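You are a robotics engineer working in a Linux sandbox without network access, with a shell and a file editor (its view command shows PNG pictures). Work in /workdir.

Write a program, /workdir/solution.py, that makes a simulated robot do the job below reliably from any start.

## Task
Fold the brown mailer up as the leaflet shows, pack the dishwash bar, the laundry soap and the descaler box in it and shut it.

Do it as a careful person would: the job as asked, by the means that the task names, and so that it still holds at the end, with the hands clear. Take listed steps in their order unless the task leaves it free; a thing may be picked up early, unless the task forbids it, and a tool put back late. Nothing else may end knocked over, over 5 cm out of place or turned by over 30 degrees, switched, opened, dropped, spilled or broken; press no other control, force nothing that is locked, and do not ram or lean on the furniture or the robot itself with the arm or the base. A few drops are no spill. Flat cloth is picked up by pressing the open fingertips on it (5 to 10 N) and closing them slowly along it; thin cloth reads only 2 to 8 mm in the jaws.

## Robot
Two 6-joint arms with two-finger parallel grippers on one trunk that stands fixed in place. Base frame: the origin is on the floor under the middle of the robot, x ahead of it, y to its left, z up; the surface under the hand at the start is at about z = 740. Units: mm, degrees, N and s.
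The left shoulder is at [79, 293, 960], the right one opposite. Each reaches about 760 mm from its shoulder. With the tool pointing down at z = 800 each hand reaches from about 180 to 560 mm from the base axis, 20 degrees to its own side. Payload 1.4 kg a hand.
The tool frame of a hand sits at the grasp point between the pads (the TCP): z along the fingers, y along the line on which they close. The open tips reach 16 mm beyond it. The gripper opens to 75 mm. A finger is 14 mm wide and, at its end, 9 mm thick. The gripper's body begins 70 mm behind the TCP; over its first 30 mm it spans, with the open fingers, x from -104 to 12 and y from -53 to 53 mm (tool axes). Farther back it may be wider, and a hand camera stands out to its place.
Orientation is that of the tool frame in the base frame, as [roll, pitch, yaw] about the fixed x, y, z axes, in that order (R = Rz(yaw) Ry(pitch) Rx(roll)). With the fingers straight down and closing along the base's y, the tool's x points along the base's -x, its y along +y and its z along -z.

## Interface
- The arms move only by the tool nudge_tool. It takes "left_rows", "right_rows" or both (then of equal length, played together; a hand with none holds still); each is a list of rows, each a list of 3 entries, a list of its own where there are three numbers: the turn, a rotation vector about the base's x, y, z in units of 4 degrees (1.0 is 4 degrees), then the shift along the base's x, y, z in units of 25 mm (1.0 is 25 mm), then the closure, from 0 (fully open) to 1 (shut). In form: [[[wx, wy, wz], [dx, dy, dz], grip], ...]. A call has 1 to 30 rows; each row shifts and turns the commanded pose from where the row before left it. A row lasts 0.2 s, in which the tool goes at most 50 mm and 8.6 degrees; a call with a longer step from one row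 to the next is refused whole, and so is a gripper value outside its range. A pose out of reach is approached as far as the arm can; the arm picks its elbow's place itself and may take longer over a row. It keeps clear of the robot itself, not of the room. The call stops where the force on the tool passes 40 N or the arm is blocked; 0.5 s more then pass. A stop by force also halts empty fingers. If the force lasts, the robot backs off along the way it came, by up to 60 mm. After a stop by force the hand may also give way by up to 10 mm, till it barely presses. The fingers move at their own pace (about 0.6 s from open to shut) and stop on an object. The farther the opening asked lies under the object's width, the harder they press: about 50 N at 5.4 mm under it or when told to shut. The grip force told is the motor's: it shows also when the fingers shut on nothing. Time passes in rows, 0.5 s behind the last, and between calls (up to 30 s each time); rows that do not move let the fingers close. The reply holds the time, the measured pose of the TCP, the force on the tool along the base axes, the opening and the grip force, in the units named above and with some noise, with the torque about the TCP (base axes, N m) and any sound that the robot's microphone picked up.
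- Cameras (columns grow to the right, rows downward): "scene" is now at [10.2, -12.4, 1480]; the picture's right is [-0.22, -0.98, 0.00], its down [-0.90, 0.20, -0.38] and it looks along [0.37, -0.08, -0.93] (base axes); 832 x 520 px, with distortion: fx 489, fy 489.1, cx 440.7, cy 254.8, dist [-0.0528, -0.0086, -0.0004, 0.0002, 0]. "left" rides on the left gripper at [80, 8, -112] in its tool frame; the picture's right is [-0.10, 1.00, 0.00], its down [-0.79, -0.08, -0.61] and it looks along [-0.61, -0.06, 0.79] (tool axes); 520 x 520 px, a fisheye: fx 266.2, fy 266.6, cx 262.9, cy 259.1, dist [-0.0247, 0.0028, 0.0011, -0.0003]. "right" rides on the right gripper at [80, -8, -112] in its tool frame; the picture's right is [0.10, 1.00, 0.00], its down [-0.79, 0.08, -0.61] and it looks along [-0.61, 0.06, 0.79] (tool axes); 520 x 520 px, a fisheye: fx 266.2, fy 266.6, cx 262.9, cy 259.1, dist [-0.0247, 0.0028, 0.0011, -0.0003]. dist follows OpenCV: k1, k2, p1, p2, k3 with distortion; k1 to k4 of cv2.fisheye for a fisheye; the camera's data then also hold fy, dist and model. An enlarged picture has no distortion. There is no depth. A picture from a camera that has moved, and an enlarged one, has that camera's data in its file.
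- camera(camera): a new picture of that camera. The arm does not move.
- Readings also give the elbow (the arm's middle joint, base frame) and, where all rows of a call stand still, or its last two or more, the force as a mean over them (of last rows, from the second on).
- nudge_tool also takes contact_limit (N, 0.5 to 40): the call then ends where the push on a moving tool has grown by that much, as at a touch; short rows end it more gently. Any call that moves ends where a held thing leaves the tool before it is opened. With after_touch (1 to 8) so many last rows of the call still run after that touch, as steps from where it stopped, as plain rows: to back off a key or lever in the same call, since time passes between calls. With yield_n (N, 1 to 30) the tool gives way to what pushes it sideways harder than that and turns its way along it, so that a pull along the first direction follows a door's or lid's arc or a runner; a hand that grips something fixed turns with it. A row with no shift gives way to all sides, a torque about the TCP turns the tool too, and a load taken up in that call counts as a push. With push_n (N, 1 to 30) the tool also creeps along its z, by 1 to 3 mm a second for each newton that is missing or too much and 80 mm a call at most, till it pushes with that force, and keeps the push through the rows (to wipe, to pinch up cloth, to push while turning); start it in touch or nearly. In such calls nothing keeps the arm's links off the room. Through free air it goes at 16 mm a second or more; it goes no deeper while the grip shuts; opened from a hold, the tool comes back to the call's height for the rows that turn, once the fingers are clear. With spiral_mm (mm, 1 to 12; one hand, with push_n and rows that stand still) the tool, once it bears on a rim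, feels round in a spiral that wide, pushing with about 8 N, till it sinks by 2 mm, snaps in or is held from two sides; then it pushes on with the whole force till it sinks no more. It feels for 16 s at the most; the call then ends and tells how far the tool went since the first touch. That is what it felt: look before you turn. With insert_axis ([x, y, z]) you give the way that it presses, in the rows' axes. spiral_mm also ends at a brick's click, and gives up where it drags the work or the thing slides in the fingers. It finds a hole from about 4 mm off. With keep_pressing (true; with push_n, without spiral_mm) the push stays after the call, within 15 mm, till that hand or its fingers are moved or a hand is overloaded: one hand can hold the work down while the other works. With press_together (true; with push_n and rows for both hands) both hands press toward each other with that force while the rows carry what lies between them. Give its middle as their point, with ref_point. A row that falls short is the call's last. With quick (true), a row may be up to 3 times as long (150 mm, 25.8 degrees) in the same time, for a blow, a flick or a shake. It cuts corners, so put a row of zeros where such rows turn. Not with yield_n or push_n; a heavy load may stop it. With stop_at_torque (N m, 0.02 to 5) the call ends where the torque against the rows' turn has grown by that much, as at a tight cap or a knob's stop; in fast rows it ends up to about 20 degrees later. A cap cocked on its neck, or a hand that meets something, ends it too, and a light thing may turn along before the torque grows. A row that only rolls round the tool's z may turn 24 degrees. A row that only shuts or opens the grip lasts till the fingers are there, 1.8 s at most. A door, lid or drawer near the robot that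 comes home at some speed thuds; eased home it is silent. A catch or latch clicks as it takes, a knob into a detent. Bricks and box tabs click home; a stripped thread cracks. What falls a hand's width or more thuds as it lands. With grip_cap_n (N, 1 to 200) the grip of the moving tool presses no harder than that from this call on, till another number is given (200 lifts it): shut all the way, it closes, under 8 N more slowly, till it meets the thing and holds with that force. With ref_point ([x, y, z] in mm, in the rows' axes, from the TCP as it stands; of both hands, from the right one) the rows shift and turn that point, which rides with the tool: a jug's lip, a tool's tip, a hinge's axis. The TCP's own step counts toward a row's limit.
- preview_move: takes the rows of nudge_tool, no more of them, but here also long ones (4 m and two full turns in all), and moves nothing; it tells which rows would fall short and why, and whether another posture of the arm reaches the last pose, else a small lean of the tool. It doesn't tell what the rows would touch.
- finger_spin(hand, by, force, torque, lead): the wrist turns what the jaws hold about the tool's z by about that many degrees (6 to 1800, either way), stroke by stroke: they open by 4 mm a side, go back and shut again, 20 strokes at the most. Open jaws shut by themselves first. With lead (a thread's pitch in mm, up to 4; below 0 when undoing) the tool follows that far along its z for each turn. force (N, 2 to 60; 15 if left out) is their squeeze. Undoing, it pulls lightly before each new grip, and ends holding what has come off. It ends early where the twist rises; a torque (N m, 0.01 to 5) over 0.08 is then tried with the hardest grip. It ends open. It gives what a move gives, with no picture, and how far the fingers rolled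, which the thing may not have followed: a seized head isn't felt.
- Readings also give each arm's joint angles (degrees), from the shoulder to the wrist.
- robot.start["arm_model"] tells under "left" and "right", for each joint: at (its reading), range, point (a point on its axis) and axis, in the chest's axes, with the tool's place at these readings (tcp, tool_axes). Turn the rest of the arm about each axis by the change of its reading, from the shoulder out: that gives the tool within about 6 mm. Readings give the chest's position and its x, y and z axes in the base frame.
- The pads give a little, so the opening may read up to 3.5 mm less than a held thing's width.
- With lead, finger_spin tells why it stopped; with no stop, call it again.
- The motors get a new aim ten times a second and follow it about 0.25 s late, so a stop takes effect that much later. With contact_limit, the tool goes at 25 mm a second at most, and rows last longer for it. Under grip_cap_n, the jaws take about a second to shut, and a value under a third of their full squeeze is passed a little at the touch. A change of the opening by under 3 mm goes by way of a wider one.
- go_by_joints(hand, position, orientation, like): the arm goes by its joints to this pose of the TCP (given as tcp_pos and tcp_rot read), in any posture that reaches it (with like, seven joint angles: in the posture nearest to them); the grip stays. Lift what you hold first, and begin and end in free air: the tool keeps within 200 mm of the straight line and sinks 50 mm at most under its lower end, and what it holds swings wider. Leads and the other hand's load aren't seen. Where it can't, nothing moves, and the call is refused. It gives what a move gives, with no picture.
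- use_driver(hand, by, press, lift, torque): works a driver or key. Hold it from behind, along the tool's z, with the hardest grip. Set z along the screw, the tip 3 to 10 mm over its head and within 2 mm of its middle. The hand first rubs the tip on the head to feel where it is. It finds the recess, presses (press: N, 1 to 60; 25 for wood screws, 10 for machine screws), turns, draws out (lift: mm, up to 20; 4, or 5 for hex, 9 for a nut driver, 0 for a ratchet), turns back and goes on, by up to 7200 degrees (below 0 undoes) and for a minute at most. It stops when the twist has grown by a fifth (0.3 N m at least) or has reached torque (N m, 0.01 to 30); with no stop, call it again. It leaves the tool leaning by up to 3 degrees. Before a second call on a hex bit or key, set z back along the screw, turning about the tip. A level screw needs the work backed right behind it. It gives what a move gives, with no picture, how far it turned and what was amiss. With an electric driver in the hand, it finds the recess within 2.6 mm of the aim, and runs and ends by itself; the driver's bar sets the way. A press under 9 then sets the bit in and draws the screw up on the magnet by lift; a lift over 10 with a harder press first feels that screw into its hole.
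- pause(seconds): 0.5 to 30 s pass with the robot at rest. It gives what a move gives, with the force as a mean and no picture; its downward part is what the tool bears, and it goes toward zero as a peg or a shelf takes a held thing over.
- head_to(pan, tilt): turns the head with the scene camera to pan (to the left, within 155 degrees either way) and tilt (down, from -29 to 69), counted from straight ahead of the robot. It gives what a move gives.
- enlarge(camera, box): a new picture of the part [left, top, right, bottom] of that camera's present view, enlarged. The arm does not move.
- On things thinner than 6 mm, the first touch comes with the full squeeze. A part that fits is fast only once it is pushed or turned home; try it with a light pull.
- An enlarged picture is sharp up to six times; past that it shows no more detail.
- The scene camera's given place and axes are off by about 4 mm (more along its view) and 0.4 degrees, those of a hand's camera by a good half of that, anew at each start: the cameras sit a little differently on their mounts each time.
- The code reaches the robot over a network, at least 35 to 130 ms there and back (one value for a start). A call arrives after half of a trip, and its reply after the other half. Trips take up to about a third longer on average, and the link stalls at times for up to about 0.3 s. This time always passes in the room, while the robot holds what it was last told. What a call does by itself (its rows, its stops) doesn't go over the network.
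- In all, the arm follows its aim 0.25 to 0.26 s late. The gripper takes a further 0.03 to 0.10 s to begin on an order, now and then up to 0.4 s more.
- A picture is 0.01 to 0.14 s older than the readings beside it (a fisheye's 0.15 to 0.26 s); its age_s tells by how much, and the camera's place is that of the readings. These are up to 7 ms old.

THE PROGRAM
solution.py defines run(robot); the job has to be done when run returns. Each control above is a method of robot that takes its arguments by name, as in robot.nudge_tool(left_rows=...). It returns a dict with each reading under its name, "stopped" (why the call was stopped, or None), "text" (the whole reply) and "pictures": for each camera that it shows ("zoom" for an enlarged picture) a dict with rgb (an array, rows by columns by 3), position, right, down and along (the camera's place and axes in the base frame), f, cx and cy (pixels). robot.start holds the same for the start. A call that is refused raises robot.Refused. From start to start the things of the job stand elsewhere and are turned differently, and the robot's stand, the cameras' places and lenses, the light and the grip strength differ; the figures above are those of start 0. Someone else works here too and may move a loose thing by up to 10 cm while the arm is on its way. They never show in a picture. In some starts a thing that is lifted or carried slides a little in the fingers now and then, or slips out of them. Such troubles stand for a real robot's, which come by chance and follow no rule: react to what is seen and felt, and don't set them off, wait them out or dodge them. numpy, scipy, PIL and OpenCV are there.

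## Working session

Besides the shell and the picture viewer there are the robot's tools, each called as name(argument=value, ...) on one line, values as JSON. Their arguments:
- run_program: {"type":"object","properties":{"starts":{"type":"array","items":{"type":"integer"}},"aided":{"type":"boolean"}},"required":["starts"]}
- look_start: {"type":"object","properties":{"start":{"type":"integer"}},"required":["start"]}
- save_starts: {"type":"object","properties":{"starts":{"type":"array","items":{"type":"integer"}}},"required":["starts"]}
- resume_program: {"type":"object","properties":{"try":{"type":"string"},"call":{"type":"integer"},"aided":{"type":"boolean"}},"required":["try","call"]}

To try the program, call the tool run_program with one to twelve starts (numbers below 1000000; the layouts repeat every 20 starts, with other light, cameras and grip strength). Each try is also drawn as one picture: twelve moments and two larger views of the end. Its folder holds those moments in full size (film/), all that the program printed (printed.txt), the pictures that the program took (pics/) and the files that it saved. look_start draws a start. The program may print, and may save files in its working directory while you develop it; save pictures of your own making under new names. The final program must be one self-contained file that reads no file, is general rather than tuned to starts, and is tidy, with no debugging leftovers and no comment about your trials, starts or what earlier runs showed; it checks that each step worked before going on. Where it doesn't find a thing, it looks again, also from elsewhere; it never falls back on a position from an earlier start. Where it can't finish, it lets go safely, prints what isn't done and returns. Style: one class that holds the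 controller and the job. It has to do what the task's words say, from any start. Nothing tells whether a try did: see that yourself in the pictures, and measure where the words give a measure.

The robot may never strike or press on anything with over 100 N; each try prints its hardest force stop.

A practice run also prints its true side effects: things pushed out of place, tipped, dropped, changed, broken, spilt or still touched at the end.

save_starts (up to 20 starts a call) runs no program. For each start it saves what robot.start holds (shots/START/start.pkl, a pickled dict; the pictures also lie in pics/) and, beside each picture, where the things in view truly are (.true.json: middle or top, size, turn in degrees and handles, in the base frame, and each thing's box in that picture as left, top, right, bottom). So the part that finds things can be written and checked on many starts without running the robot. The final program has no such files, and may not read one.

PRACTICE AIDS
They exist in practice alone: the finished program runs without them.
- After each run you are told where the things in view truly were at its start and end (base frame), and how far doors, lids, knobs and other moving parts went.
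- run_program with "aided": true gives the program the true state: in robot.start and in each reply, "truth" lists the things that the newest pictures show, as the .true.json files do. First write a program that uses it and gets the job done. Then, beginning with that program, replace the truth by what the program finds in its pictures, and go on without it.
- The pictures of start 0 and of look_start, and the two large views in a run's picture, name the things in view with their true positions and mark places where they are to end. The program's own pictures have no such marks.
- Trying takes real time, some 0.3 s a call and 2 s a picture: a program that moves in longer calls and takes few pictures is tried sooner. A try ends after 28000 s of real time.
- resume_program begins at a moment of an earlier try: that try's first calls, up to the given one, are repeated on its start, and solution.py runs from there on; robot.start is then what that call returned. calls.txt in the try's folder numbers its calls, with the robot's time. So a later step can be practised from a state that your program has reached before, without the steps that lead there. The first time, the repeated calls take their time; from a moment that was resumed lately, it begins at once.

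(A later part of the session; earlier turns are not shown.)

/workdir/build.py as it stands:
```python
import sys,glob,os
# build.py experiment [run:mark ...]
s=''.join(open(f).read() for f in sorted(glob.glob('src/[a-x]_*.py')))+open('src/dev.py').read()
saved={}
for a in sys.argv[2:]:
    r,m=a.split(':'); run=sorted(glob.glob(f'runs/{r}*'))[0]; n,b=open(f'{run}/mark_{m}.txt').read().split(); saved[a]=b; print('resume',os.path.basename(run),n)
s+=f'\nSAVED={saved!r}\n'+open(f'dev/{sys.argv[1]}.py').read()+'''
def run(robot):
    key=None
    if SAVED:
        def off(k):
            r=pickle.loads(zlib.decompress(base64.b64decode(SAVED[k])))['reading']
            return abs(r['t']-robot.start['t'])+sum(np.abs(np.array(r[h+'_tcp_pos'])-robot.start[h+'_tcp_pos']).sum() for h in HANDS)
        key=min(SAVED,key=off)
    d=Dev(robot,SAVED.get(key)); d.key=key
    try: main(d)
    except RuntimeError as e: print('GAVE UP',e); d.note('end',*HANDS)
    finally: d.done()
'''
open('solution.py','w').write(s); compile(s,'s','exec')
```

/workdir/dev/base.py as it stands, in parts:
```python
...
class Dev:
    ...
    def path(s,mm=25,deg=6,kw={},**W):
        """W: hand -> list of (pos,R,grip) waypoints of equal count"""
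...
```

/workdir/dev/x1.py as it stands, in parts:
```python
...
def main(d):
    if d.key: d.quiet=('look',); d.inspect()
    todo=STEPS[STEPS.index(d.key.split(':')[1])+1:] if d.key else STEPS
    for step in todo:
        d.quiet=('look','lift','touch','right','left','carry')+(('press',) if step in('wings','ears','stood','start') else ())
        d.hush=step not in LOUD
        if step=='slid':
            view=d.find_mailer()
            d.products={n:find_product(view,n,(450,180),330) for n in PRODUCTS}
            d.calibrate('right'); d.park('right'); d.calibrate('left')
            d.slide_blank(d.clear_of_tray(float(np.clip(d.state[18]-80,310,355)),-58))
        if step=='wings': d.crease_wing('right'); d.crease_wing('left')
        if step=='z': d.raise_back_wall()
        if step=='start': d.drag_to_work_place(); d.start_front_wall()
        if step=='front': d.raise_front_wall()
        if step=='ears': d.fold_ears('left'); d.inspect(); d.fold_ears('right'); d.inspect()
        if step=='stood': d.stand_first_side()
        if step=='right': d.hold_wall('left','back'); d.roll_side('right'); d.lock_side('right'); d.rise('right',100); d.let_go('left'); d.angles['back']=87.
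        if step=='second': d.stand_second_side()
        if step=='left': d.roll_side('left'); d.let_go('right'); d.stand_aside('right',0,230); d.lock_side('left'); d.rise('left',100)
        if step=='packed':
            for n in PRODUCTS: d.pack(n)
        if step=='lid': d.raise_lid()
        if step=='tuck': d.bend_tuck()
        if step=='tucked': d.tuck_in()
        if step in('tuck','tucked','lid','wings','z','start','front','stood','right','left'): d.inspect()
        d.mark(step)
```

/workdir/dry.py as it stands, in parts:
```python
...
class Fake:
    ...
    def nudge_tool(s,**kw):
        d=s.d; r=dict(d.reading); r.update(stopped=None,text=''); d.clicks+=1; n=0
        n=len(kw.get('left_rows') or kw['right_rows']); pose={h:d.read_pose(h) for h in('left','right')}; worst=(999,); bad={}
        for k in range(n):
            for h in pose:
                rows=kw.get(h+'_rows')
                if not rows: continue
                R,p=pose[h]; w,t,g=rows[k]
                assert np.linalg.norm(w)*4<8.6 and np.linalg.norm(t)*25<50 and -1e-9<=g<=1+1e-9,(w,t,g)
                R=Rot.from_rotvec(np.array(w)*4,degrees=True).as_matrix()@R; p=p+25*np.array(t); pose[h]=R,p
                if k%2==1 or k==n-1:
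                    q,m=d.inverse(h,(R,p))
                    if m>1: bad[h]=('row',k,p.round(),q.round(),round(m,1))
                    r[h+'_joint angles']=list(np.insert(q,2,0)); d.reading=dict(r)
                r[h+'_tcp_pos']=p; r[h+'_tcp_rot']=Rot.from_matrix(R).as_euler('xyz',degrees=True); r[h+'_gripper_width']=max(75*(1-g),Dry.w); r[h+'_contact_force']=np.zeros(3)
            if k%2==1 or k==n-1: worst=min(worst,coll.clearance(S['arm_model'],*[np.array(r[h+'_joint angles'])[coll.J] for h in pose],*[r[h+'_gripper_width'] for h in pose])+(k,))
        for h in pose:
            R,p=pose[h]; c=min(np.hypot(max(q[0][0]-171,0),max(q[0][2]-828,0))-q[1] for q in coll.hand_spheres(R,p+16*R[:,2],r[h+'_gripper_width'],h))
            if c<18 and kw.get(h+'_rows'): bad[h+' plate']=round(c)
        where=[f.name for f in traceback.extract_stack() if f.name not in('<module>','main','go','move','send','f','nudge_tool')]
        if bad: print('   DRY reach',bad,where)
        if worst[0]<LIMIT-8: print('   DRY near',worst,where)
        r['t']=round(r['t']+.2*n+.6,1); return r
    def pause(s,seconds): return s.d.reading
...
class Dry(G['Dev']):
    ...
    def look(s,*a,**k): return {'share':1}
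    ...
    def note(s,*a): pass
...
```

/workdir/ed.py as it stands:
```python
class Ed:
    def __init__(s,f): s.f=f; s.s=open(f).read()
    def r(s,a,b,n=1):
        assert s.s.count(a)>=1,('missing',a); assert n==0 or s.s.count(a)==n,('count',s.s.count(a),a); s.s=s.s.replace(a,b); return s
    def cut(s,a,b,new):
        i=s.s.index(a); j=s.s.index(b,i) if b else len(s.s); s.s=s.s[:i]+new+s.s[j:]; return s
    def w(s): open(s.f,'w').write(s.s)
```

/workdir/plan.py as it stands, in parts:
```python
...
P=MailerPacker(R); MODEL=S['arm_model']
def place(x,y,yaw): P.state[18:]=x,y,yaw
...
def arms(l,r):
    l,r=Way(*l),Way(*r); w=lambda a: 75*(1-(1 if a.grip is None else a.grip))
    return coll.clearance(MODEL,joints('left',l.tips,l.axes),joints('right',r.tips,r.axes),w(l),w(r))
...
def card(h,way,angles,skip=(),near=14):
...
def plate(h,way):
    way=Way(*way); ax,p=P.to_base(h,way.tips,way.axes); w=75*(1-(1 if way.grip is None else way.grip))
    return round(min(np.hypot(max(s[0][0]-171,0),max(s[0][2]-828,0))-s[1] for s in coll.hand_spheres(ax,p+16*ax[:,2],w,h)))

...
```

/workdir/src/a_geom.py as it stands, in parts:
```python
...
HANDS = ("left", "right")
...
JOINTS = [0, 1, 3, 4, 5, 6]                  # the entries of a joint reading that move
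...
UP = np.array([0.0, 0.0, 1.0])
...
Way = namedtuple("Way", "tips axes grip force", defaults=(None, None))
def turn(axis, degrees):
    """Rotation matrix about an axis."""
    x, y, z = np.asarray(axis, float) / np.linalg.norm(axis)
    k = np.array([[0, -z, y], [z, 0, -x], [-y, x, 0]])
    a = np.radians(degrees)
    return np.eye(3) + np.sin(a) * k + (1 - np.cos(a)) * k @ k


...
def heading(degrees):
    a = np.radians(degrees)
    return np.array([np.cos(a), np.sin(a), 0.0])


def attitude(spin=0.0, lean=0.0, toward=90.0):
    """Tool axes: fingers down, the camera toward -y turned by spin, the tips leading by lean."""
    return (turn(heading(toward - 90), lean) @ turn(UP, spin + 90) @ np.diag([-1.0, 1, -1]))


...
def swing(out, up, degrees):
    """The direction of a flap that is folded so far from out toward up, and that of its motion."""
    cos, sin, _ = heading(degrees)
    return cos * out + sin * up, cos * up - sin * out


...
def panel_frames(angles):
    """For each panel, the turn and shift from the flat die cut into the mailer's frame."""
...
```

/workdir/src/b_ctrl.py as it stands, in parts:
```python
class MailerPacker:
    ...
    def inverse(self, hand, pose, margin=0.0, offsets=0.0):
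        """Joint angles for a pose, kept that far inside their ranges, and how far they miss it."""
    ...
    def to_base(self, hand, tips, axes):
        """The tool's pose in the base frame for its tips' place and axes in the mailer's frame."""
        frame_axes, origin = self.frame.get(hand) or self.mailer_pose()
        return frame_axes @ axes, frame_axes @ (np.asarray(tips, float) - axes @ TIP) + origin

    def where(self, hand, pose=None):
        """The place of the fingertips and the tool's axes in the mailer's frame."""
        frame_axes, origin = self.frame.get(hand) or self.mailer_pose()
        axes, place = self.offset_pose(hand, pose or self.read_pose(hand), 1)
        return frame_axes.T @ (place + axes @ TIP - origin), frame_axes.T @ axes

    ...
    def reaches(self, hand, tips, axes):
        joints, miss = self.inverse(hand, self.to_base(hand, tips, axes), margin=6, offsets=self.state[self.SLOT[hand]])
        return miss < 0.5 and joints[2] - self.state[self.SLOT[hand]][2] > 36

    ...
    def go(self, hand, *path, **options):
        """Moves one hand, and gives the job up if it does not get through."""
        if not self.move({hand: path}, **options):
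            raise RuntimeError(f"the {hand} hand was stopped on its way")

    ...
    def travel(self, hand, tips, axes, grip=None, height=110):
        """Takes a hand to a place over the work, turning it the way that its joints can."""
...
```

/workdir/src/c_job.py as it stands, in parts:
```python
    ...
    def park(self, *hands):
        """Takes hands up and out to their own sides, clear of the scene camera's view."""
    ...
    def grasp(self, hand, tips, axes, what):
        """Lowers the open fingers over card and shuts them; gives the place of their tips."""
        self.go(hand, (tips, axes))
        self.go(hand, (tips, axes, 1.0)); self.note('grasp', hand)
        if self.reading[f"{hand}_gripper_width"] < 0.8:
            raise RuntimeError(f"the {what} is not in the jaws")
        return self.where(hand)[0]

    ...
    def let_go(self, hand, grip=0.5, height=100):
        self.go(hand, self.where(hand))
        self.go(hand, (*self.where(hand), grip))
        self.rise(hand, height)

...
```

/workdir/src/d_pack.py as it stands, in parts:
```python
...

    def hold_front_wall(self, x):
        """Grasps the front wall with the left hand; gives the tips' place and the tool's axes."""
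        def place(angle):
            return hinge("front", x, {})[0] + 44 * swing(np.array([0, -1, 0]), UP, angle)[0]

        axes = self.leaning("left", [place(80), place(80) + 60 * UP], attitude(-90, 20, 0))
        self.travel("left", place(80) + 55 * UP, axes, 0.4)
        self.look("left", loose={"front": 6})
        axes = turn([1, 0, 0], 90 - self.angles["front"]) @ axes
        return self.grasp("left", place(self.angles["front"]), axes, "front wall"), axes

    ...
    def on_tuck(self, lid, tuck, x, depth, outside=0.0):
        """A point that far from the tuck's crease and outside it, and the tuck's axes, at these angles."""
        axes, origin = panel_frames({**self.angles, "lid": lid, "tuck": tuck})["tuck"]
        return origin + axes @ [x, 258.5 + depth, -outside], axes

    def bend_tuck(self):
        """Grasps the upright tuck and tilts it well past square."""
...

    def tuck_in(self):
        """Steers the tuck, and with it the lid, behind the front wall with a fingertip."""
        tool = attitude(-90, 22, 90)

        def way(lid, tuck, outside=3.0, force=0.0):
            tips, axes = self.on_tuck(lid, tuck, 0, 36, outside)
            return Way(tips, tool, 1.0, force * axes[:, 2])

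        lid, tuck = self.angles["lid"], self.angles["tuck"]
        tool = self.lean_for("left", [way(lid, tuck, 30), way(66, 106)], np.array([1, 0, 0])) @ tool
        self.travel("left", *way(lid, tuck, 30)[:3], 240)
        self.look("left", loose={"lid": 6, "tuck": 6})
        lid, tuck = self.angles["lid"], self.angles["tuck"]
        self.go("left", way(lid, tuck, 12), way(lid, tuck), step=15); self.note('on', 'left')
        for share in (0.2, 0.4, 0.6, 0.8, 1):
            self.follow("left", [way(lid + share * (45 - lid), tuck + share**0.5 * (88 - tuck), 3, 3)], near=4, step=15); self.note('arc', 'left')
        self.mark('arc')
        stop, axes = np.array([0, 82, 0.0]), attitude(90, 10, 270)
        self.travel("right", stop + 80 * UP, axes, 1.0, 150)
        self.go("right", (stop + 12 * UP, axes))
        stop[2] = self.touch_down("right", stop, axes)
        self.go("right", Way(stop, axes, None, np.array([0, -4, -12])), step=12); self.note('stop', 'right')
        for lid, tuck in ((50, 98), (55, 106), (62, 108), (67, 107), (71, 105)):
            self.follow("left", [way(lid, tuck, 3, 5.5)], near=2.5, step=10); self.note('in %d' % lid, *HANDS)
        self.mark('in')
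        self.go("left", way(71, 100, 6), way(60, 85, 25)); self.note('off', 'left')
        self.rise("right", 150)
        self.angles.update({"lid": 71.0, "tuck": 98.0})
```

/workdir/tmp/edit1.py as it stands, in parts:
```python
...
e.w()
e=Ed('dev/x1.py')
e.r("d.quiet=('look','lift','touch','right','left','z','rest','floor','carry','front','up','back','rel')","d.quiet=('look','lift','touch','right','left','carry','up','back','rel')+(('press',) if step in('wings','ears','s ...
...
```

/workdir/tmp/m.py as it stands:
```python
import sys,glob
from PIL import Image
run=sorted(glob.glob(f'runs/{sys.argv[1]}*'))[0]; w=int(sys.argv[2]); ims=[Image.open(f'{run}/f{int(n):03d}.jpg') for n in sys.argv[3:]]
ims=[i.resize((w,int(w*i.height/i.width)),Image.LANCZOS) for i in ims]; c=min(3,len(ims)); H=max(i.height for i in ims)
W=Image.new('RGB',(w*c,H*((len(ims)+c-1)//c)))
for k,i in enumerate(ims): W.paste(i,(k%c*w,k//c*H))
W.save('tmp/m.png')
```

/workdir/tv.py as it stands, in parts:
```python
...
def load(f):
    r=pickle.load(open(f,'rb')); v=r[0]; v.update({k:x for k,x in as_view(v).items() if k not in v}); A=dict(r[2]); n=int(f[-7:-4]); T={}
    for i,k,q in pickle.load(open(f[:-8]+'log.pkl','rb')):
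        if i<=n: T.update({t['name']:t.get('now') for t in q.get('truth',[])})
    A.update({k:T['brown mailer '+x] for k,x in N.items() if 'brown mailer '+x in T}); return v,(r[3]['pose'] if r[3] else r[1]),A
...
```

```bash
cd /workdir && sed -i 's/where=\[f.name for f in/where=[f.name+str(f.lineno) for f in/' dry.py && python3 dry.py 30; grep -n "def bend_tuck" solution.py; cat tmp/p1.py; python3 - <<'E'
import pickle
S=pickle.load(open('/workdir/shots/14/start.pkl','rb'))
print(S['arm_model']['right']['range'])
E
```

```text
dry 107_start14:lid
   DRY reach {'right': ('row', 2, array([ 383., -161.,  924.]), array([ 51.,  39., 156., -88., 149., -94.]), np.float64(94.3))} ['bend_tuck1338']
  mark tuck 632.9
  mark arc 642.9
  mark in 653.7
  mark tucked 661.3
1327:    def bend_tuck(self):
import sys; sys.path.insert(0,'/workdir')
from plan import *
def way(lam,tau,x,spin,gam):
    R,o=panel_frames({'back':90,'lid':lam,'tuck':tau})['tuck']
    return Way(o+R@[x,258.5+34,0],R@turn([1,0,0],-90)@attitude(spin,gam,0),1.)
def marg(h,w):
    q,m=P.inverse(h,P.to_base(h,w.tips,w.axes)); lo,hi=np.array(MODEL[h]['range'])[JOINTS].T
    return (min(np.minimum(q-lo,hi-q).min(),q[2]-30) if m<.5 else -m),q
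for pl in((345,-70,-112),(360,-70,-100),(360,-70,-125)):
  place(*pl); print(pl)
  for h,x,spin,gams in(('right',50,90,(-30,-15,0)),('right',50,-90,(-15,0,15)),('left',-50,-90,(0,15,30)),('left',-50,90,(0,15))):
    for gam in gams:
        W=[way(l,t,x,spin,gam) for l,t in((0,0),(-15,45),(-30,90),(-35,118),(15,65))]
        W=[W[0]._replace(tips=W[0].tips+45*UP)]+W
        M=[marg(h,w) for w in W]
        if min(m[0] for m in M[2:])>0: print(' ',h,spin,gam,[round(m[0]) for m in M],M[1][1],M[4][1])
[[-148.0, 173.0], [-88.0, 118.0], [0.0, 0.0], [2.0, 175.0], [-88.0, 88.0], [2.0, 178.0], [-118.0, 118.0]]
```

```bash
cd /workdir && cat plan.py | head -30; cat > tmp/p2.py <<'E'
import sys; sys.path.insert(0,'/workdir')
from plan import *
def way(lam,tau,x,spin,gam):
    R,o=panel_frames({'back':90,'lid':lam,'tuck':tau})['tuck']
    return Way(o+R@[x,258.5+32,0],R@turn([1,0,0],-90)@attitude(spin,gam,0),1.)
def marg(h,w):
    q,m=P.inverse(h,P.to_base(h,w.tips,w.axes)); lo,hi=np.array(MODEL[h]['range'])[JOINTS].T
    return (min(np.minimum(q-lo,hi-q).min(),q[2]-30) if m<.5 else -m),q
for pl in((345,-70,-112),(355,-65,-112),(370,-65,-112),(355,-65,-104),(355,-65,-120)):
  place(*pl); print(pl)
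  for h,x,spin,gams in(('right',50,90,(-35,-25,-15,0)),):
    for gam in gams:
        W=[way(l,t,x,spin,gam) for l,t in((0,5),(-12,50),(-28,100),(-32,120),(0,75),(12,66))]
        W=[W[0]._replace(tips=W[0].tips+45*UP)]+W
        M=[marg(h,w) for w in W]
        print(' ',h,spin,gam,[round(m[0]) for m in M],M[4][1])
E
python3 tmp/p2.py; python3 - <<'E'
import pickle,zlib,base64,numpy as np
n,b=open('/workdir/runs/107_start14/mark_lid.txt').read().split()
D=pickle.loads(zlib.decompress(base64.b64decode(b))); print(D['state'].round(1),{k:round(v) for k,v in D['angles'].items()})
E
```

```text
# offline posture checks in the mailer's frame
import pickle,glob,numpy as np,coll
G={}; exec(''.join(open(f).read() for f in sorted(glob.glob('/workdir/src/[a-x]_*.py'))),G); globals().update({k:v for k,v in G.items() if not k.startswith('__')})
np.set_printoptions(precision=0,suppress=True,linewidth=200)
S=pickle.load(open('/workdir/shots/14/start.pkl','rb'))
class R: start=S
P=MailerPacker(R); MODEL=S['arm_model']
def place(x,y,yaw): P.state[18:]=x,y,yaw
def joints(h,tips,axes): return P.inverse(h,P.to_base(h,tips,axes),margin=0)[0]
def arms(l,r):
    l,r=Way(*l),Way(*r); w=lambda a: 75*(1-(1 if a.grip is None else a.grip))
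    return coll.clearance(MODEL,joints('left',l.tips,l.axes),joints('right',r.tips,r.axes),w(l),w(r))
def _fill(n):
    o=np.array(PANELS[n][3],np.float32); lo,hi=o.min(0),o.max(0)
    g=[(x,y,0) for x in np.arange(lo[0],hi[0],5) for y in np.arange(lo[1],hi[1],5) if cv2.pointPolygonTest(o,(float(x),float(y)),False)>=0]
    return np.vstack([np.array(g).reshape(-1,3),RIMS[n][0]])
FILL={n:_fill(n) for n in PANELS}
def card(h,way,angles,skip=(),near=14):
    way=Way(*way); w=75*(1-(1 if way.grip is None else way.grip)); tips=np.array(way.tips,float)
    Sp=[s for s in coll.hand_spheres(way.axes,tips,w,h) if (tips-s[0])@way.axes[:,2]>near]
    a=np.array([s[0] for s in Sp]); r=np.array([s[1] for s in Sp]); best=(999,)
    for n,(Rr,o) in panel_frames(angles).items():
        if n in skip: continue
        D=np.linalg.norm(a[:,None]-(FILL[n]@Rr.T+o)[None],axis=2).min(1)-r-1.5; i=D.argmin()
        best=min(best,(round(D[i]),Sp[i][2],n))
    return best
def plate(h,way):
    way=Way(*way); ax,p=P.to_base(h,way.tips,way.axes); w=75*(1-(1 if way.grip is None else way.grip))
    return round(min(np.hypot(max(s[0][0]-171,0),max(s[0][2]-828,0))-s[1] for s in coll.hand_spheres(ax,p+16*ax[:,2],w,h)))

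(345, -70, -112)
  right 90 -35 [34, 44, 39, 14, -103, 9, 7] [ 40.  34. 166. -88. 117. -88.]
  right 90 -25 [24, 35, 47, 20, -56, 17, 15] [ 45.  34. 158. -88. 132. -87.]
  right 90 -15 [14, 25, 56, 28, -18, 25, 18] [ 49.  35. 151. -88. 146. -87.]
  right 90 0 [-10, 10, 40, 23, 8, 14, 10] [ 51.  37. 139. -80. 162. -84.]
(355, -65, -112)
  right 90 -35 [34, 44, 41, 16, -87, 11, 9] [ 40.  34. 162. -88. 116. -88.]
  right 90 -25 [24, 34, 49, 23, -46, 19, 17] [ 45.  35. 155. -88. 132. -88.]
  right 90 -15 [14, 24, 58, 31, -10, 26, 19] [ 48.  36. 148. -88. 145. -87.]
  right 90 0 [-21, 8, 40, 24, 10, 15, 10] [ 50.  38. 136. -78. 162. -84.]
(370, -65, -112)
  right 90 -35 [33, 44, 43, 19, -72, 13, 10] [ 37.  35. 159. -88. 114. -88.]
  right 90 -25 [23, 34, 51, 25, -36, 20, 18] [ 42.  35. 153. -88. 129. -88.]
  right 90 -15 [12, 23, 59, 33, -3, 28, 21] [ 46.  36. 146. -88. 143. -87.]
  right 90 0 [-37, 7, 41, 25, 11, 16, 11] [ 48.  39. 134. -77. 160. -85.]
(355, -65, -104)
  right 90 -35 [30, 40, 42, 16, -93, 8, 4] [ 35.  34. 162. -88. 104. -88.]
  right 90 -25 [21, 31, 49, 21, -56, 15, 11] [ 41.  35. 157. -88. 120. -88.]
  right 90 -15 [12, 23, 57, 28, -22, 22, 19] [ 45.  36. 150. -88. 134. -88.]
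  right 90 0 [-23, 8, 46, 30, 6, 20, 15] [ 49.  38. 139. -82. 153. -86.]
(355, -65, -120)
  right 90 -35 [37, 48, 41, 17, -74, 15, 15] [ 44.  34. 161. -88. 129. -87.]
  right 90 -25 [26, 37, 50, 25, -31, 25, 19] [ 48.  35. 153. -88. 143. -87.]
  right 90 -15 [15, 26, 54, 29, 1, 18, 12] [ 50.  36. 146. -87. 155. -85.]
  right 90 0 [-19, 9, 33, 19, 8, 13, 11] [ 50.  37. 134. -69. 170. -78.]
[ 1.200e+00  1.000e-01  4.000e-01 -8.000e-01  2.100e+00 -1.000e-01
 -7.000e-01  7.000e-01 -8.000e-01  2.100e+00 -2.000e-01  1.400e+00
  2.100e+00  9.000e-01 -6.500e+00  2.000e-01  2.000e-01 -6.000e-01
  3.375e+02 -8.300e+01 -1.137e+02] {'right wing': 90, 'left wing': 96, 'back': 94, 'lid': -4, 'left back ear': 91, 'right back ear': 92, 'front': 86, 'left front ear': 84, 'right front ear': 92, 'right outer': 90, 'right top': 85, 'right inner': 101, 'left outer': 91, 'left top': 87, 'left inner': 100}
```

```bash
cd /workdir && cat > tmp/e.py <<'E'
from ed import Ed
Ed('src/d_pack.py').r('attitude(90, -15, 0), grip','attitude(90, -9, 0), grip').r('(-28, 100), (-32, 120)','(-30, 100), (-40, 120)').r('8, 0.3, 75)[:3], 265','12, 0.3, 70)[:3], 258').w()
E
PYTHONPATH=. python3 tmp/e.py && python3 build.py x1 107_start14:lid && python3 dry.py 30
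```

```text
resume 107_start14 384
dry 107_start14:lid
  mark tuck 632.9
  mark arc 642.9
  mark in 653.7
  mark tucked 661.3
```

resume_program(try="107_start14", call=384, aided=true)

```text
start 14: the program ran to its end; ended at 618 s after 6 calls; force stops 0; side effects: none; picture: runs/108_start14/film.png
truly, at the start (base frame, mm): brown mailer middle [324.0, -141.0, 741.0], turned -85.0 degrees; dishwash bar middle [511.0, 231.0, 752.0], turned 101.0 degrees; brown mailer inside top [328.0, -141.0, 743.0], turned -85.0 degrees; laundry soap middle [428.0, 210.0, 752.0], turned 104.0 degrees; descaler box middle [346.0, 190.0, 752.0], turned 107.0 degrees; brown mailer left outer wall middle [312.0, -2.0, 741.0], turned to 0.0 degrees (shut 90.0, open 0.0); brown mailer back wall middle [422.0, -132.0, 741.0], turned to -0.0 degrees (shut 90.0, open 0.0); brown mailer front wall middle [227.0, -150.0, 741.0], turned to 0.0 degrees (shut 90.0, open 0.0); brown mailer left wall top middle [309.0, 33.0, 741.0], turned to 0.0 degrees (shut 90.0, open 0.0); brown mailer left back ear middle [409.0, 2.0, 741.0], turned to 0.0 degrees (shut 90.0, open 0.0); brown mailer left front ear middle [216.0, -15.0, 741.0], turned to -0.0 degrees (shut 90.0, open 0.0); bath cleaner card middle [246.0, 574.0, 778.0], turned -90.0 degrees; shelf divider middle [310.0, 397.0, 775.0], turned 0.0 degrees; brown mailer left inner wall middle [306.0, 67.0, 741.0], turned to 0.0 degrees (shut 90.0, open 0.0); shelf divider middle [360.0, 397.0, 775.0], turned 0.0 degrees; brown mailer right outer wall middle [336.0, -280.0, 741.0], turned to 0.0 degrees (shut 90.0, open 0.0)
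truly, at the end (base frame, mm): brown mailer middle [344.0, -68.0, 741.0], turned -112.0 degrees; dishwash bar middle [524.0, 234.0, 752.0], turned 100.0 degrees; brown mailer inside top [348.0, -69.0, 743.0], turned -112.0 degrees; laundry soap middle [428.0, 210.0, 752.0], turned 104.0 degrees; descaler box middle [324.0, -127.0, 751.0], turned 156.0 degrees; bath cleaner card middle [246.0, 574.0, 778.0], turned -90.0 degrees; shelf divider middle [310.0, 397.0, 775.0], turned 0.0 degrees; shelf divider middle [360.0, 397.0, 775.0], turned 0.0 degrees; shelf divider middle [410.0, 397.0, 775.0], turned 0.0 degrees; floor wash card middle [246.0, 686.0, 778.0], turned -90.0 degrees; divider holder middle [410.0, 397.0, 750.0], turned -90.0 degrees; shelf divider middle [460.0, 397.0, 775.0], turned 0.0 degrees; brown mailer right lid wing middle [355.0, -177.0, 874.0], turned to 89.8 degrees (shut 90.0, open 0.0); shelf divider middle [510.0, 397.0, 775.0], turned 0.0 degrees; card holder middle [245.0, 742.0, 750.0], turned -90.0 degrees; brown mailer right wall top middle [304.0, -165.0, 804.0], turned to 92.6 degrees (shut 90.0, open 0.0)
truly, parts that move: brown mailer left outer wall turns from 90 (shut) to 0 (open) degrees: 0 at the start, -0.3 to 90.4 on the way, 89.7 at the end; brown mailer back wall turns from 90 (shut) to 0 (open) degrees: -0 at the start, -0 to 92 on the way, 91.2 at the end; brown mailer front wall turns from 90 (shut) to 0 (open) degrees: 0 at the start, 0 to 92 on the way, 90.4 at the end; brown mailer left wall top turns from 90 (shut) to 0 (open) degrees: 0 at the start, 0 to 98.4 on the way, 78.9 at the end; brown mailer left back ear turns from 90 (shut) to 0 (open) degrees: 0 at the start, 0 to 94.6 on the way, 89.6 at the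 end; brown mailer left front ear turns from 90 (shut) to 0 (open) degrees: -0 at the start, -0 to 91 on the way, 89.6 at the end; brown mailer left inner wall turns from 90 (shut) to 0 (open) degrees: 0 at the start, 0 to 111.5 on the way, 100.3 at the end; brown mailer right outer wall turns from 90 (shut) to 0 (open) degrees: 0 at the start, 0 to 90.4 on the way, 89.6 at the end
  look 387 scene 406 0.61 M 342,-72,-112 rw=90 lw=95 b=89 l=-7 lbe=84 rbe=91 f=91 lfe=83 rfe=95 ro=90 rt=84 ri=101 lo=96 lt=87 li=100
  look 388 scene 451 0.65 M 343,-72,-112 rw=90 lw=95 b=89 l=-7 lbe=83 rbe=91 f=91 lfe=83 rfe=96 ro=89 rt=84 ri=101 lo=96 lt=87 li=100
GAVE UP the mailer is not seen as it should be
390 end l:-497,-268,253 lag-11,7,11 F2,0,-1 w37.2 r:407,79,246 lag1,-1,1 F1,1,0 w0.0 rwt=93 M=(344,-68,-112,0)
```

```bash
cd /workdir && python3 tmp/m.py 108 900 388
```

```text
(no output)
```

View /workdir/tmp/m.png

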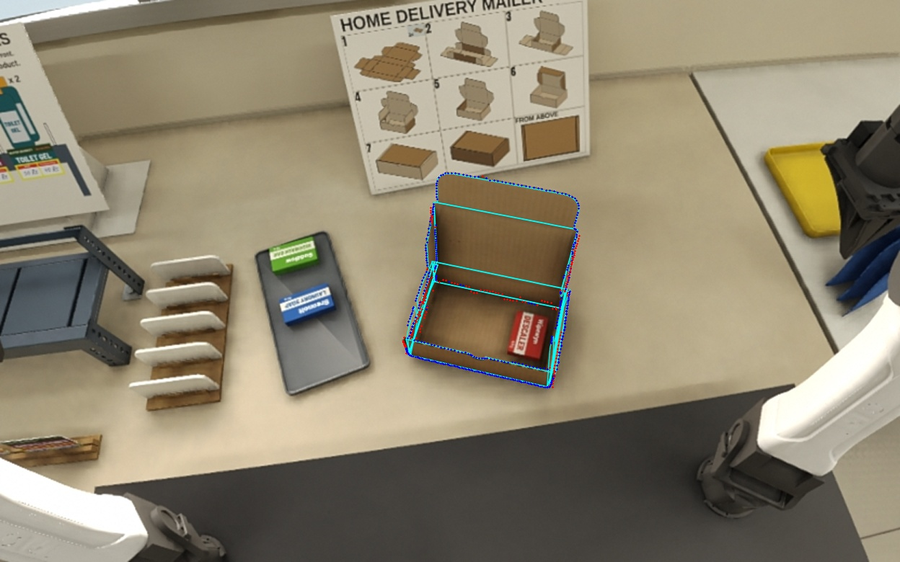

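```bash
cd /workdir && python3 tmp/m.py 108 800 387; python3 - <<'E'
import pickle,collections,numpy as np
v,p,A,f,T,M=pickle.load(open('/workdir/runs/108_start14/v387.pkl','rb'))
c=collections.defaultdict(lambda:[0,0])
for n,g,l in zip(f['names'],f['good'],f['lit']):
    if l: c[n][0]+=g; c[n][1]+=1
print({k:tuple(map(int,x)) for k,x in c.items()}); print(T)
E
```

```text
{np.str_('floor'): (44, 46), np.str_('front'): (86, 109), np.str_('back'): (17, 43), np.str_('lid'): (7, 16), np.str_('tuck'): (54, 57), np.str_('left back ear'): (10, 19), np.str_('left front ear'): (9, 24), np.str_('left wing'): (39, 46), np.str_('left outer'): (14, 45), np.str_('left top'): (25, 47), np.str_('left inner'): (3, 25), np.str_('right back ear'): (2, 3), np.str_('right front ear'): (7, 19), np.str_('right wing'): (30, 47), np.str_('right outer'): (38, 44), np.str_('right top'): (13, 48), np.str_('right inner'): (8, 26)}
{'right wing': 89.8, 'right top': 92.6}
```

View /workdir/tmp/m.png

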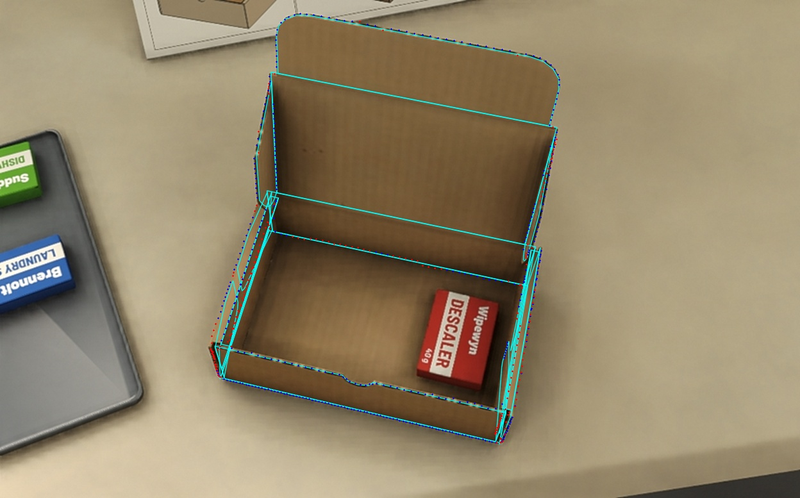

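```bash
cd /workdir && cat > tmp/e.py <<'E'
from ed import Ed
Ed('src/a_geom.py').r('''"found": int(good.sum()), "share": (good & lit).sum() / lit.sum(),''','''"found": int(good.sum()), "share": np.average(good, weights=lit * np.where(free, 1, 0.25)),''').w()
E
PYTHONPATH=. python3 tmp/e.py && python3 build.py x1 107_start14:lid
```

```text
resume 107_start14 384
```

resume_program(try="107_start14", call=384, aided=true)

```text
start 14: the program ran to its end; ended at 648 s after 25 calls; force stops 0; side effects: none; picture: runs/109_start14/film.png
truly, at the start (base frame, mm): brown mailer middle [324.0, -141.0, 741.0], turned -85.0 degrees; dishwash bar middle [511.0, 231.0, 752.0], turned 101.0 degrees; brown mailer inside top [328.0, -141.0, 743.0], turned -85.0 degrees; laundry soap middle [428.0, 210.0, 752.0], turned 104.0 degrees; descaler box middle [346.0, 190.0, 752.0], turned 107.0 degrees; brown mailer left outer wall middle [312.0, -2.0, 741.0], turned to 0.0 degrees (shut 90.0, open 0.0); brown mailer back wall middle [422.0, -132.0, 741.0], turned to -0.0 degrees (shut 90.0, open 0.0); brown mailer front wall middle [227.0, -150.0, 741.0], turned to 0.0 degrees (shut 90.0, open 0.0); brown mailer left wall top middle [309.0, 33.0, 741.0], turned to 0.0 degrees (shut 90.0, open 0.0); brown mailer left back ear middle [409.0, 2.0, 741.0], turned to 0.0 degrees (shut 90.0, open 0.0); brown mailer left front ear middle [216.0, -15.0, 741.0], turned to -0.0 degrees (shut 90.0, open 0.0); bath cleaner card middle [246.0, 574.0, 778.0], turned -90.0 degrees; shelf divider middle [310.0, 397.0, 775.0], turned 0.0 degrees; brown mailer left inner wall middle [306.0, 67.0, 741.0], turned to 0.0 degrees (shut 90.0, open 0.0); shelf divider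 middle [360.0, 397.0, 775.0], turned 0.0 degrees; brown mailer right outer wall middle [336.0, -280.0, 741.0], turned to 0.0 degrees (shut 90.0, open 0.0)
truly, at the end (base frame, mm): brown mailer middle [443.0, -105.0, 831.0], turned -113.0 degrees; dishwash bar middle [524.0, 234.0, 752.0], turned 100.0 degrees; brown mailer inside top [439.0, -104.0, 834.0], turned -113.0 degrees; laundry soap middle [428.0, 210.0, 752.0], turned 104.0 degrees; descaler box middle [368.0, -140.0, 748.0], turned -22.0 degrees; bath cleaner card middle [246.0, 574.0, 778.0], turned -90.0 degrees; shelf divider middle [310.0, 397.0, 775.0], turned 0.0 degrees; shelf divider middle [360.0, 397.0, 775.0], turned 0.0 degrees; shelf divider middle [410.0, 397.0, 775.0], turned 0.0 degrees; divider holder middle [410.0, 397.0, 750.0], turned -90.0 degrees; floor wash card middle [246.0, 686.0, 778.0], turned -90.0 degrees; shelf divider middle [460.0, 397.0, 775.0], turned 0.0 degrees; shelf divider middle [510.0, 397.0, 775.0], turned 0.0 degrees; brown mailer right outer wall middle [376.0, -194.0, 814.0], turned to 89.6 degrees (shut 90.0, open 0.0); brown mailer right inner wall middle [379.0, -188.0, 814.0], turned to 86.8 degrees (shut 90.0, open 0.0); card holder middle [245.0, 742.0, 750.0], turned -90.0 degrees
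truly, parts that move: brown mailer left outer wall turns from 90 (shut) to 0 (open) degrees: 0 at the start, 0 to 89.7 on the way, 89.7 at the end; brown mailer back wall turns from 90 (shut) to 0 (open) degrees: -0 at the start, -0 to 91.2 on the way, 91.2 at the end; brown mailer front wall turns from 90 (shut) to 0 (open) degrees: 0 at the start, 0 to 90.4 on the way, 90.4 at the end; brown mailer left wall top turns from 90 (shut) to 0 (open) degrees: 0 at the start, 0 to 78.9 on the way, 78.9 at the end; brown mailer left back ear turns from 90 (shut) to 0 (open) degrees: 0 at the start, 0 to 0 on the way, 0 at the end; brown mailer left front ear turns from 90 (shut) to 0 (open) degrees: -0 at the start, -0 to 89.6 on the way, 89.6 at the end; brown mailer left inner wall turns from 90 (shut) to 0 (open) degrees: 0 at the start, 0 to 100.3 on the way, 100.3 at the end; brown mailer right outer wall turns from 90 (shut) to 0 (open) degrees: 0 at the start, 0 to 89.6 on the way, 89.6 at the end
395 grasp r:52,85,225 lag2,-2,1 F-3,3,3 w1.9 rwt=93 lwt=79 liw=100 tf=2 l=-8 riw=87 M=(345,-68,-112,0)
396 bend r:53,55,225 lag3,-4,2 F-3,0,6 w1.9 tf=17 l=5 row=90 M=(345,-69,-112,3)
397 bend r:54,62,215 lag4,-4,-1 F-3,0,1 w1.9 tf=9 l=24 fw=90 M=(417,-100,-111,4)
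398 bend r:53,74,205 lag3,-3,0 F1,1,1 w1.9 tf=10 l=31 M=(476,-124,-111,14)
399 bend r:52,92,190 lag2,-3,1 F-2,0,0 w1.9 l=34 M=(532,-143,-111,26)
400 bend r:51,109,173 lag1,-3,3 F1,-1,2 w1.9 tf=9 l=36 M=(574,-156,-111,36)
402 bent r:53,-1,194 lag3,-2,-1 F2,1,1 w1.9 tf=7 l=1 M=(522,-138,-111,70)
  look 406 scene FAILED
  look 407 scene FAILED
  look 408 scene FAILED
  look 409 scene FAILED
GAVE UP the mailer is not seen as it should be
409 end l:-484,-273,241 lag1,2,-2 F2,-2,-1 w37.2 r:408,83,248 lag1,-2,2 F0,-4,-1 w29.9
```

```bash
cd /workdir && cat > tmp/p2.py <<'E'
import sys; sys.path.insert(0,'/workdir')
from plan import *
A={'back':90,'front':88,'left wing':92,'right wing':92}
for h in HANDS: A.update({h+' outer':90,h+' top':88,h+' inner':92,h+' back ear':90,h+' front ear':90})
def way(lam,tau,x,grip=1.,d=32):
    R,o=panel_frames({'back':90,'lid':lam,'tuck':tau})['tuck']
    return Way(o+R@[x,258.5+d,0],R@turn([1,0,0],-90)@attitude(90,-9,0),grip)
place(355,-65,-112)
for x in (50,68):
  W=[way(0,5,x,.3),way(-12,50,x),way(-30,100,x),way(-40,120,x),way(0,75,x),way(12,66,x,.6),way(8,64,x,.6,85)]
  for nm,L in [('front %d %d'%(xx,l),Way(np.array([xx,-66,44.]),attitude(-90,l,0),1.)) for xx in(-30,-70) for l in (20,40)]+[('side %d'%l,Way(np.array([-105,-40,35.]),attitude(0,l),.9)) for l in (30,45)]:
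    print(x,nm,P.reaches('left',*L[:2]),plate('left',L),[arms(L,w)[0] for w in W],card('left',L._replace(grip=.5),{**A,'lid':14},near=30))
E
python3 tmp/p2.py
```

```text
50 front -30 20 True 103 [31, 1, -18, -9, -27, -19, 2] (17, 'fin', 'front')
50 front -30 40 True 118 [78, 48, 14, 10, 4, -8, 25] (14, 'fin', 'front')
50 front -70 20 True 115 [54, 21, 7, 12, 8, 1, 26] (13, 'body', 'left wing')
50 front -70 40 True 132 [112, 88, 25, 33, 18, 11, 44] (2, 'fin', 'left inner')
50 side 30 True 43 [78, 41, 36, 27, 20, 29, 32] (-7, 'body', 'left wing')
50 side 45 True 24 [120, 78, 42, 45, 28, 20, 28] (-6, 'fin', 'front')
68 front -30 20 True 103 [39, 5, -12, -3, -12, -7, 11] (17, 'fin', 'front')
68 front -30 40 True 118 [90, 63, 14, 25, 5, -6, 33] (14, 'fin', 'front')
68 front -70 20 True 115 [65, 35, 21, 22, 15, 2, 41] (13, 'body', 'left wing')
68 front -70 40 True 132 [126, 97, 38, 45, 33, 28, 55] (2, 'fin', 'left inner')
68 side 30 True 43 [89, 55, 52, 44, 37, 46, 50] (-7, 'body', 'left wing')
68 side 45 True 24 [128, 88, 56, 58, 44, 38, 44] (-6, 'fin', 'front')
```

```bash
cd /workdir && cat > tmp/e.py <<'E'
from ed import Ed
(Ed('src/d_pack.py').r('def hold_front_wall(self, x):','def hold_front_wall(self, x, lean=20):').r('attitude(-90, 20, 0))\n        self.travel("left", place(80) + 55 * UP, axes, 0.4)','attitude(-90, lean, 0))\n        self.travel("left", place(80) + 55 * UP, axes, 0.4)')
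.cut('    def bend_tuck','    def tuck_in','''    def bend_tuck(self):
        """Grasps the upright tuck and tilts it well past square, while the left hand holds the box."""
        def way(lid, tuck, grip=None, depth=32, push=0.0):
            tips, axes = self.on_tuck(lid, tuck, 64, depth)
            return Way(tips, axes @ turn([1, 0, 0], -90) @ attitude(90, -9, 0), grip, push * swing(heading(90), UP, -lid)[0])

        self.go("left", Way(*self.hold_front_wall(-62, 45), None, np.array([0, -2, -8])))
        self.travel("right", *way(self.angles["lid"], 12, 0.3, 70)[:3], 258)
        self.look("right", loose={"lid": 6, "tuck": 6})
        self.grasp("right", *way(self.angles["lid"], 5)[:2], "tuck")
        for lid, tuck in ((-8, 25), (-14, 50), (-22, 75), (-30, 100), (-40, 120)):
            self.go("right", way(lid, tuck, push=3), step=20); self.note('bend', 'right')
        self.reading = self.robot.pause(seconds=4)
        self.go("right", way(-25, 100), way(-10, 80), way(2, 68), step=20); self.note('bent', 'right')
        self.go("right", way(2, 68, 0.6), way(-5, 64, 0.6, 85), way(0, 30, 0.6, 90)); self.note('left', 'right')
        self.park("right")
        self.let_go("left")
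        self.angles.update({"lid": -10.0, "tuck": 66.0})

''').w())
Ed('dev/x1.py').r("if step in('tuck','tucked','lid'","if step in('tuck','lid'").w()
E
PYTHONPATH=. python3 tmp/e.py && python3 build.py x1 107_start14:lid && python3 dry.py 30
```

```text
resume 107_start14 384
dry 107_start14:lid
  mark tuck 643.9
  mark arc 654.1
  mark in 664.9
  mark tucked 667.5
```

resume_program(try="107_start14", call=384, aided=true)

```text
start 14: the program ran to its end; ended at 677 s after 43 calls; force stops 0; side effects: parcel flap is still touched; picture: runs/110_start14/film.png
truly, at the start (base frame, mm): brown mailer middle [324.0, -141.0, 741.0], turned -85.0 degrees; dishwash bar middle [511.0, 231.0, 752.0], turned 101.0 degrees; brown mailer inside top [328.0, -141.0, 743.0], turned -85.0 degrees; laundry soap middle [428.0, 210.0, 752.0], turned 104.0 degrees; descaler box middle [346.0, 190.0, 752.0], turned 107.0 degrees; brown mailer left outer wall middle [312.0, -2.0, 741.0], turned to 0.0 degrees (shut 90.0, open 0.0); brown mailer back wall middle [422.0, -132.0, 741.0], turned to -0.0 degrees (shut 90.0, open 0.0); brown mailer front wall middle [227.0, -150.0, 741.0], turned to 0.0 degrees (shut 90.0, open 0.0); brown mailer left wall top middle [309.0, 33.0, 741.0], turned to 0.0 degrees (shut 90.0, open 0.0); brown mailer left back ear middle [409.0, 2.0, 741.0], turned to 0.0 degrees (shut 90.0, open 0.0); brown mailer left front ear middle [216.0, -15.0, 741.0], turned to -0.0 degrees (shut 90.0, open 0.0); bath cleaner card middle [246.0, 574.0, 778.0], turned -90.0 degrees; shelf divider middle [310.0, 397.0, 775.0], turned 0.0 degrees; brown mailer left inner wall middle [306.0, 67.0, 741.0], turned to 0.0 degrees (shut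 90.0, open 0.0); shelf divider middle [360.0, 397.0, 775.0], turned 0.0 degrees; brown mailer right outer wall middle [336.0, -280.0, 741.0], turned to 0.0 degrees (shut 90.0, open 0.0)
truly, at the end (base frame, mm): brown mailer middle [351.0, -73.0, 741.0], turned -114.0 degrees; dishwash bar middle [524.0, 234.0, 752.0], turned 100.0 degrees; brown mailer inside top [354.0, -75.0, 743.0], turned -114.0 degrees; laundry soap middle [428.0, 210.0, 752.0], turned 104.0 degrees; descaler box middle [328.0, -133.0, 751.0], turned 155.0 degrees; brown mailer tuck flap middle [305.0, -53.0, 878.0], turned to 80.1 degrees (shut 90.0, open 0.0); brown mailer lid middle [368.0, -81.0, 849.0], turned to 46.0 degrees (shut 90.0, open 0.0); brown mailer back wall middle [411.0, -101.0, 773.0], turned to 90.2 degrees (shut 90.0, open 0.0); brown mailer left lid wing middle [391.0, 12.0, 834.0], turned to 95.1 degrees (shut 90.0, open 0.0); brown mailer front wall middle [290.0, -47.0, 773.0], turned to 91.2 degrees (shut 90.0, open 0.0); brown mailer right lid wing middle [313.0, -163.0, 834.0], turned to 89.8 degrees (shut 90.0, open 0.0); brown mailer left wall top middle [393.0, 23.0, 805.0], turned to 79.0 degrees (shut 90.0, open 0.0); brown mailer right wall top middle [308.0, -170.0, 804.0], turned to 92.5 degrees (shut 90.0, open 0.0); brown mailer left inner wall middle [392.0, 19.0, 775.0], turned to 100.2 degrees (shut 90.0, open 0.0); brown mailer left outer wall middle [395.0, 26.0, 773.0], turned to 89.7 degrees (shut 90.0, open 0.0); brown mailer right inner wall middle [309.0, -166.0, 773.0], turned to 86.8 degrees (shut 90.0, open 0.0)
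truly, parts that move: brown mailer left outer wall turns from 90 (shut) to 0 (open) degrees: 0 at the start, 0 to 89.7 on the way, 89.7 at the end; brown mailer back wall turns from 90 (shut) to 0 (open) degrees: -0 at the start, -0 to 91.2 on the way, 90.2 at the end; brown mailer front wall turns from 90 (shut) to 0 (open) degrees: 0 at the start, 0 to 91.2 on the way, 91.2 at the end; brown mailer left wall top turns from 90 (shut) to 0 (open) degrees: 0 at the start, 0 to 79 on the way, 79 at the end; brown mailer left back ear turns from 90 (shut) to 0 (open) degrees: 0 at the start, 0 to 0 on the way, 0 at the end; brown mailer left front ear turns from 90 (shut) to 0 (open) degrees: -0 at the start, -0 to 89.6 on the way, 89.6 at the end; brown mailer left inner wall turns from 90 (shut) to 0 (open) degrees: 0 at the start, 0 to 100.3 on the way, 100.2 at the end; brown mailer right outer wall turns from 90 (shut) to 0 (open) degrees: 0 at the start, 0 to 89.6 on the way, 89.6 at the end
393 grasp l:-62,-65,45 lag0,1,-1 F0,0,1 w2.3 rwt=93 lwt=79 fw=90 liw=100 l=-10 riw=87 tf=-1 M=(344,-68,-112,0)
399 grasp r:65,87,226 lag1,-1,2 F2,-2,0 w1.7 fw=91 l=-9 tf=2 M=(344,-68,-113,0)
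400 bend r:64,70,227 lag3,-7,0 F-6,0,4 w1.7 l=-7 tf=24
401 bend r:64,73,220 lag1,-5,-1 F-4,0,3 w1.7 l=-13 tf=49 M=(344,-68,-112,0)
402 bend r:64,83,209 lag0,-4,-1 F-7,-1,1 w1.7 l=-21 tf=74
403 bend r:64,94,192 lag-1,-3,-1 F-2,-2,0 w1.7 l=-29 tf=99
404 bend r:64,110,175 lag-1,-3,1 F-2,-3,2 w1.7 rwt=92 l=-36 bw=90 tf=117 M=(345,-68,-112,0)
406 bent r:63,24,206 lag-1,-1,3 F-2,0,0 w1.7 l=4 tf=68 M=(344,-68,-112,0)
  inspect 415 seen/true {'right front ear': (107, 90)}
MARK tuck 415 t 658.7 rlw=90 rwt=92 lwt=79 lfe=90 fw=91 liw=100 low=90 llw=95 l=-8 bw=90 riw=87 tf=68 rfe=90 row=90 M=(344,-69,-112,0)
418 on l:-2,54,216 lag-2,-1,4 F2,2,2 w0.0 tf=74
421 arc l:-2,26,201 lag-3,-1,3 F-4,-5,-1 w0.0 l=4 tf=83 M=(345,-71,-112,0)
422 arc l:-1,1,191 lag0,2,4 F2,1,2 w0.0 l=15
423 arc l:-1,-19,176 lag-1,1,3 F3,4,2 w0.0 l=25
424 arc l:-1,-36,159 lag-1,-2,3 F2,2,1 w0.0 l=35
425 arc l:-2,-48,139 lag-2,-2,3 F1,1,0 w0.0 l=46 tf=82 M=(350,-73,-114,0)
MARK arc 425 t 672.3 rlw=90 rwt=92 lwt=79 lfe=90 fw=91 liw=100 low=90 llw=95 l=46 bw=90 riw=87 tf=82 rfe=90 row=90 M=(350,-73,-114,0)
   SHORT 427 right hand out of reach, approached as far as the arm can: row 1 (row 1: the arm would meet the other arm; short by 34.0 mm and 0.0 degrees)
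GAVE UP the right hand was stopped on its way
427 end l:-2,-48,139 lag-2,-2,3 F1,0,2 w0.0 r:-1,82,82 lag0,0,0 F1,-1,1 w0.1 tf=80 M=(351,-73,-114,0)
```

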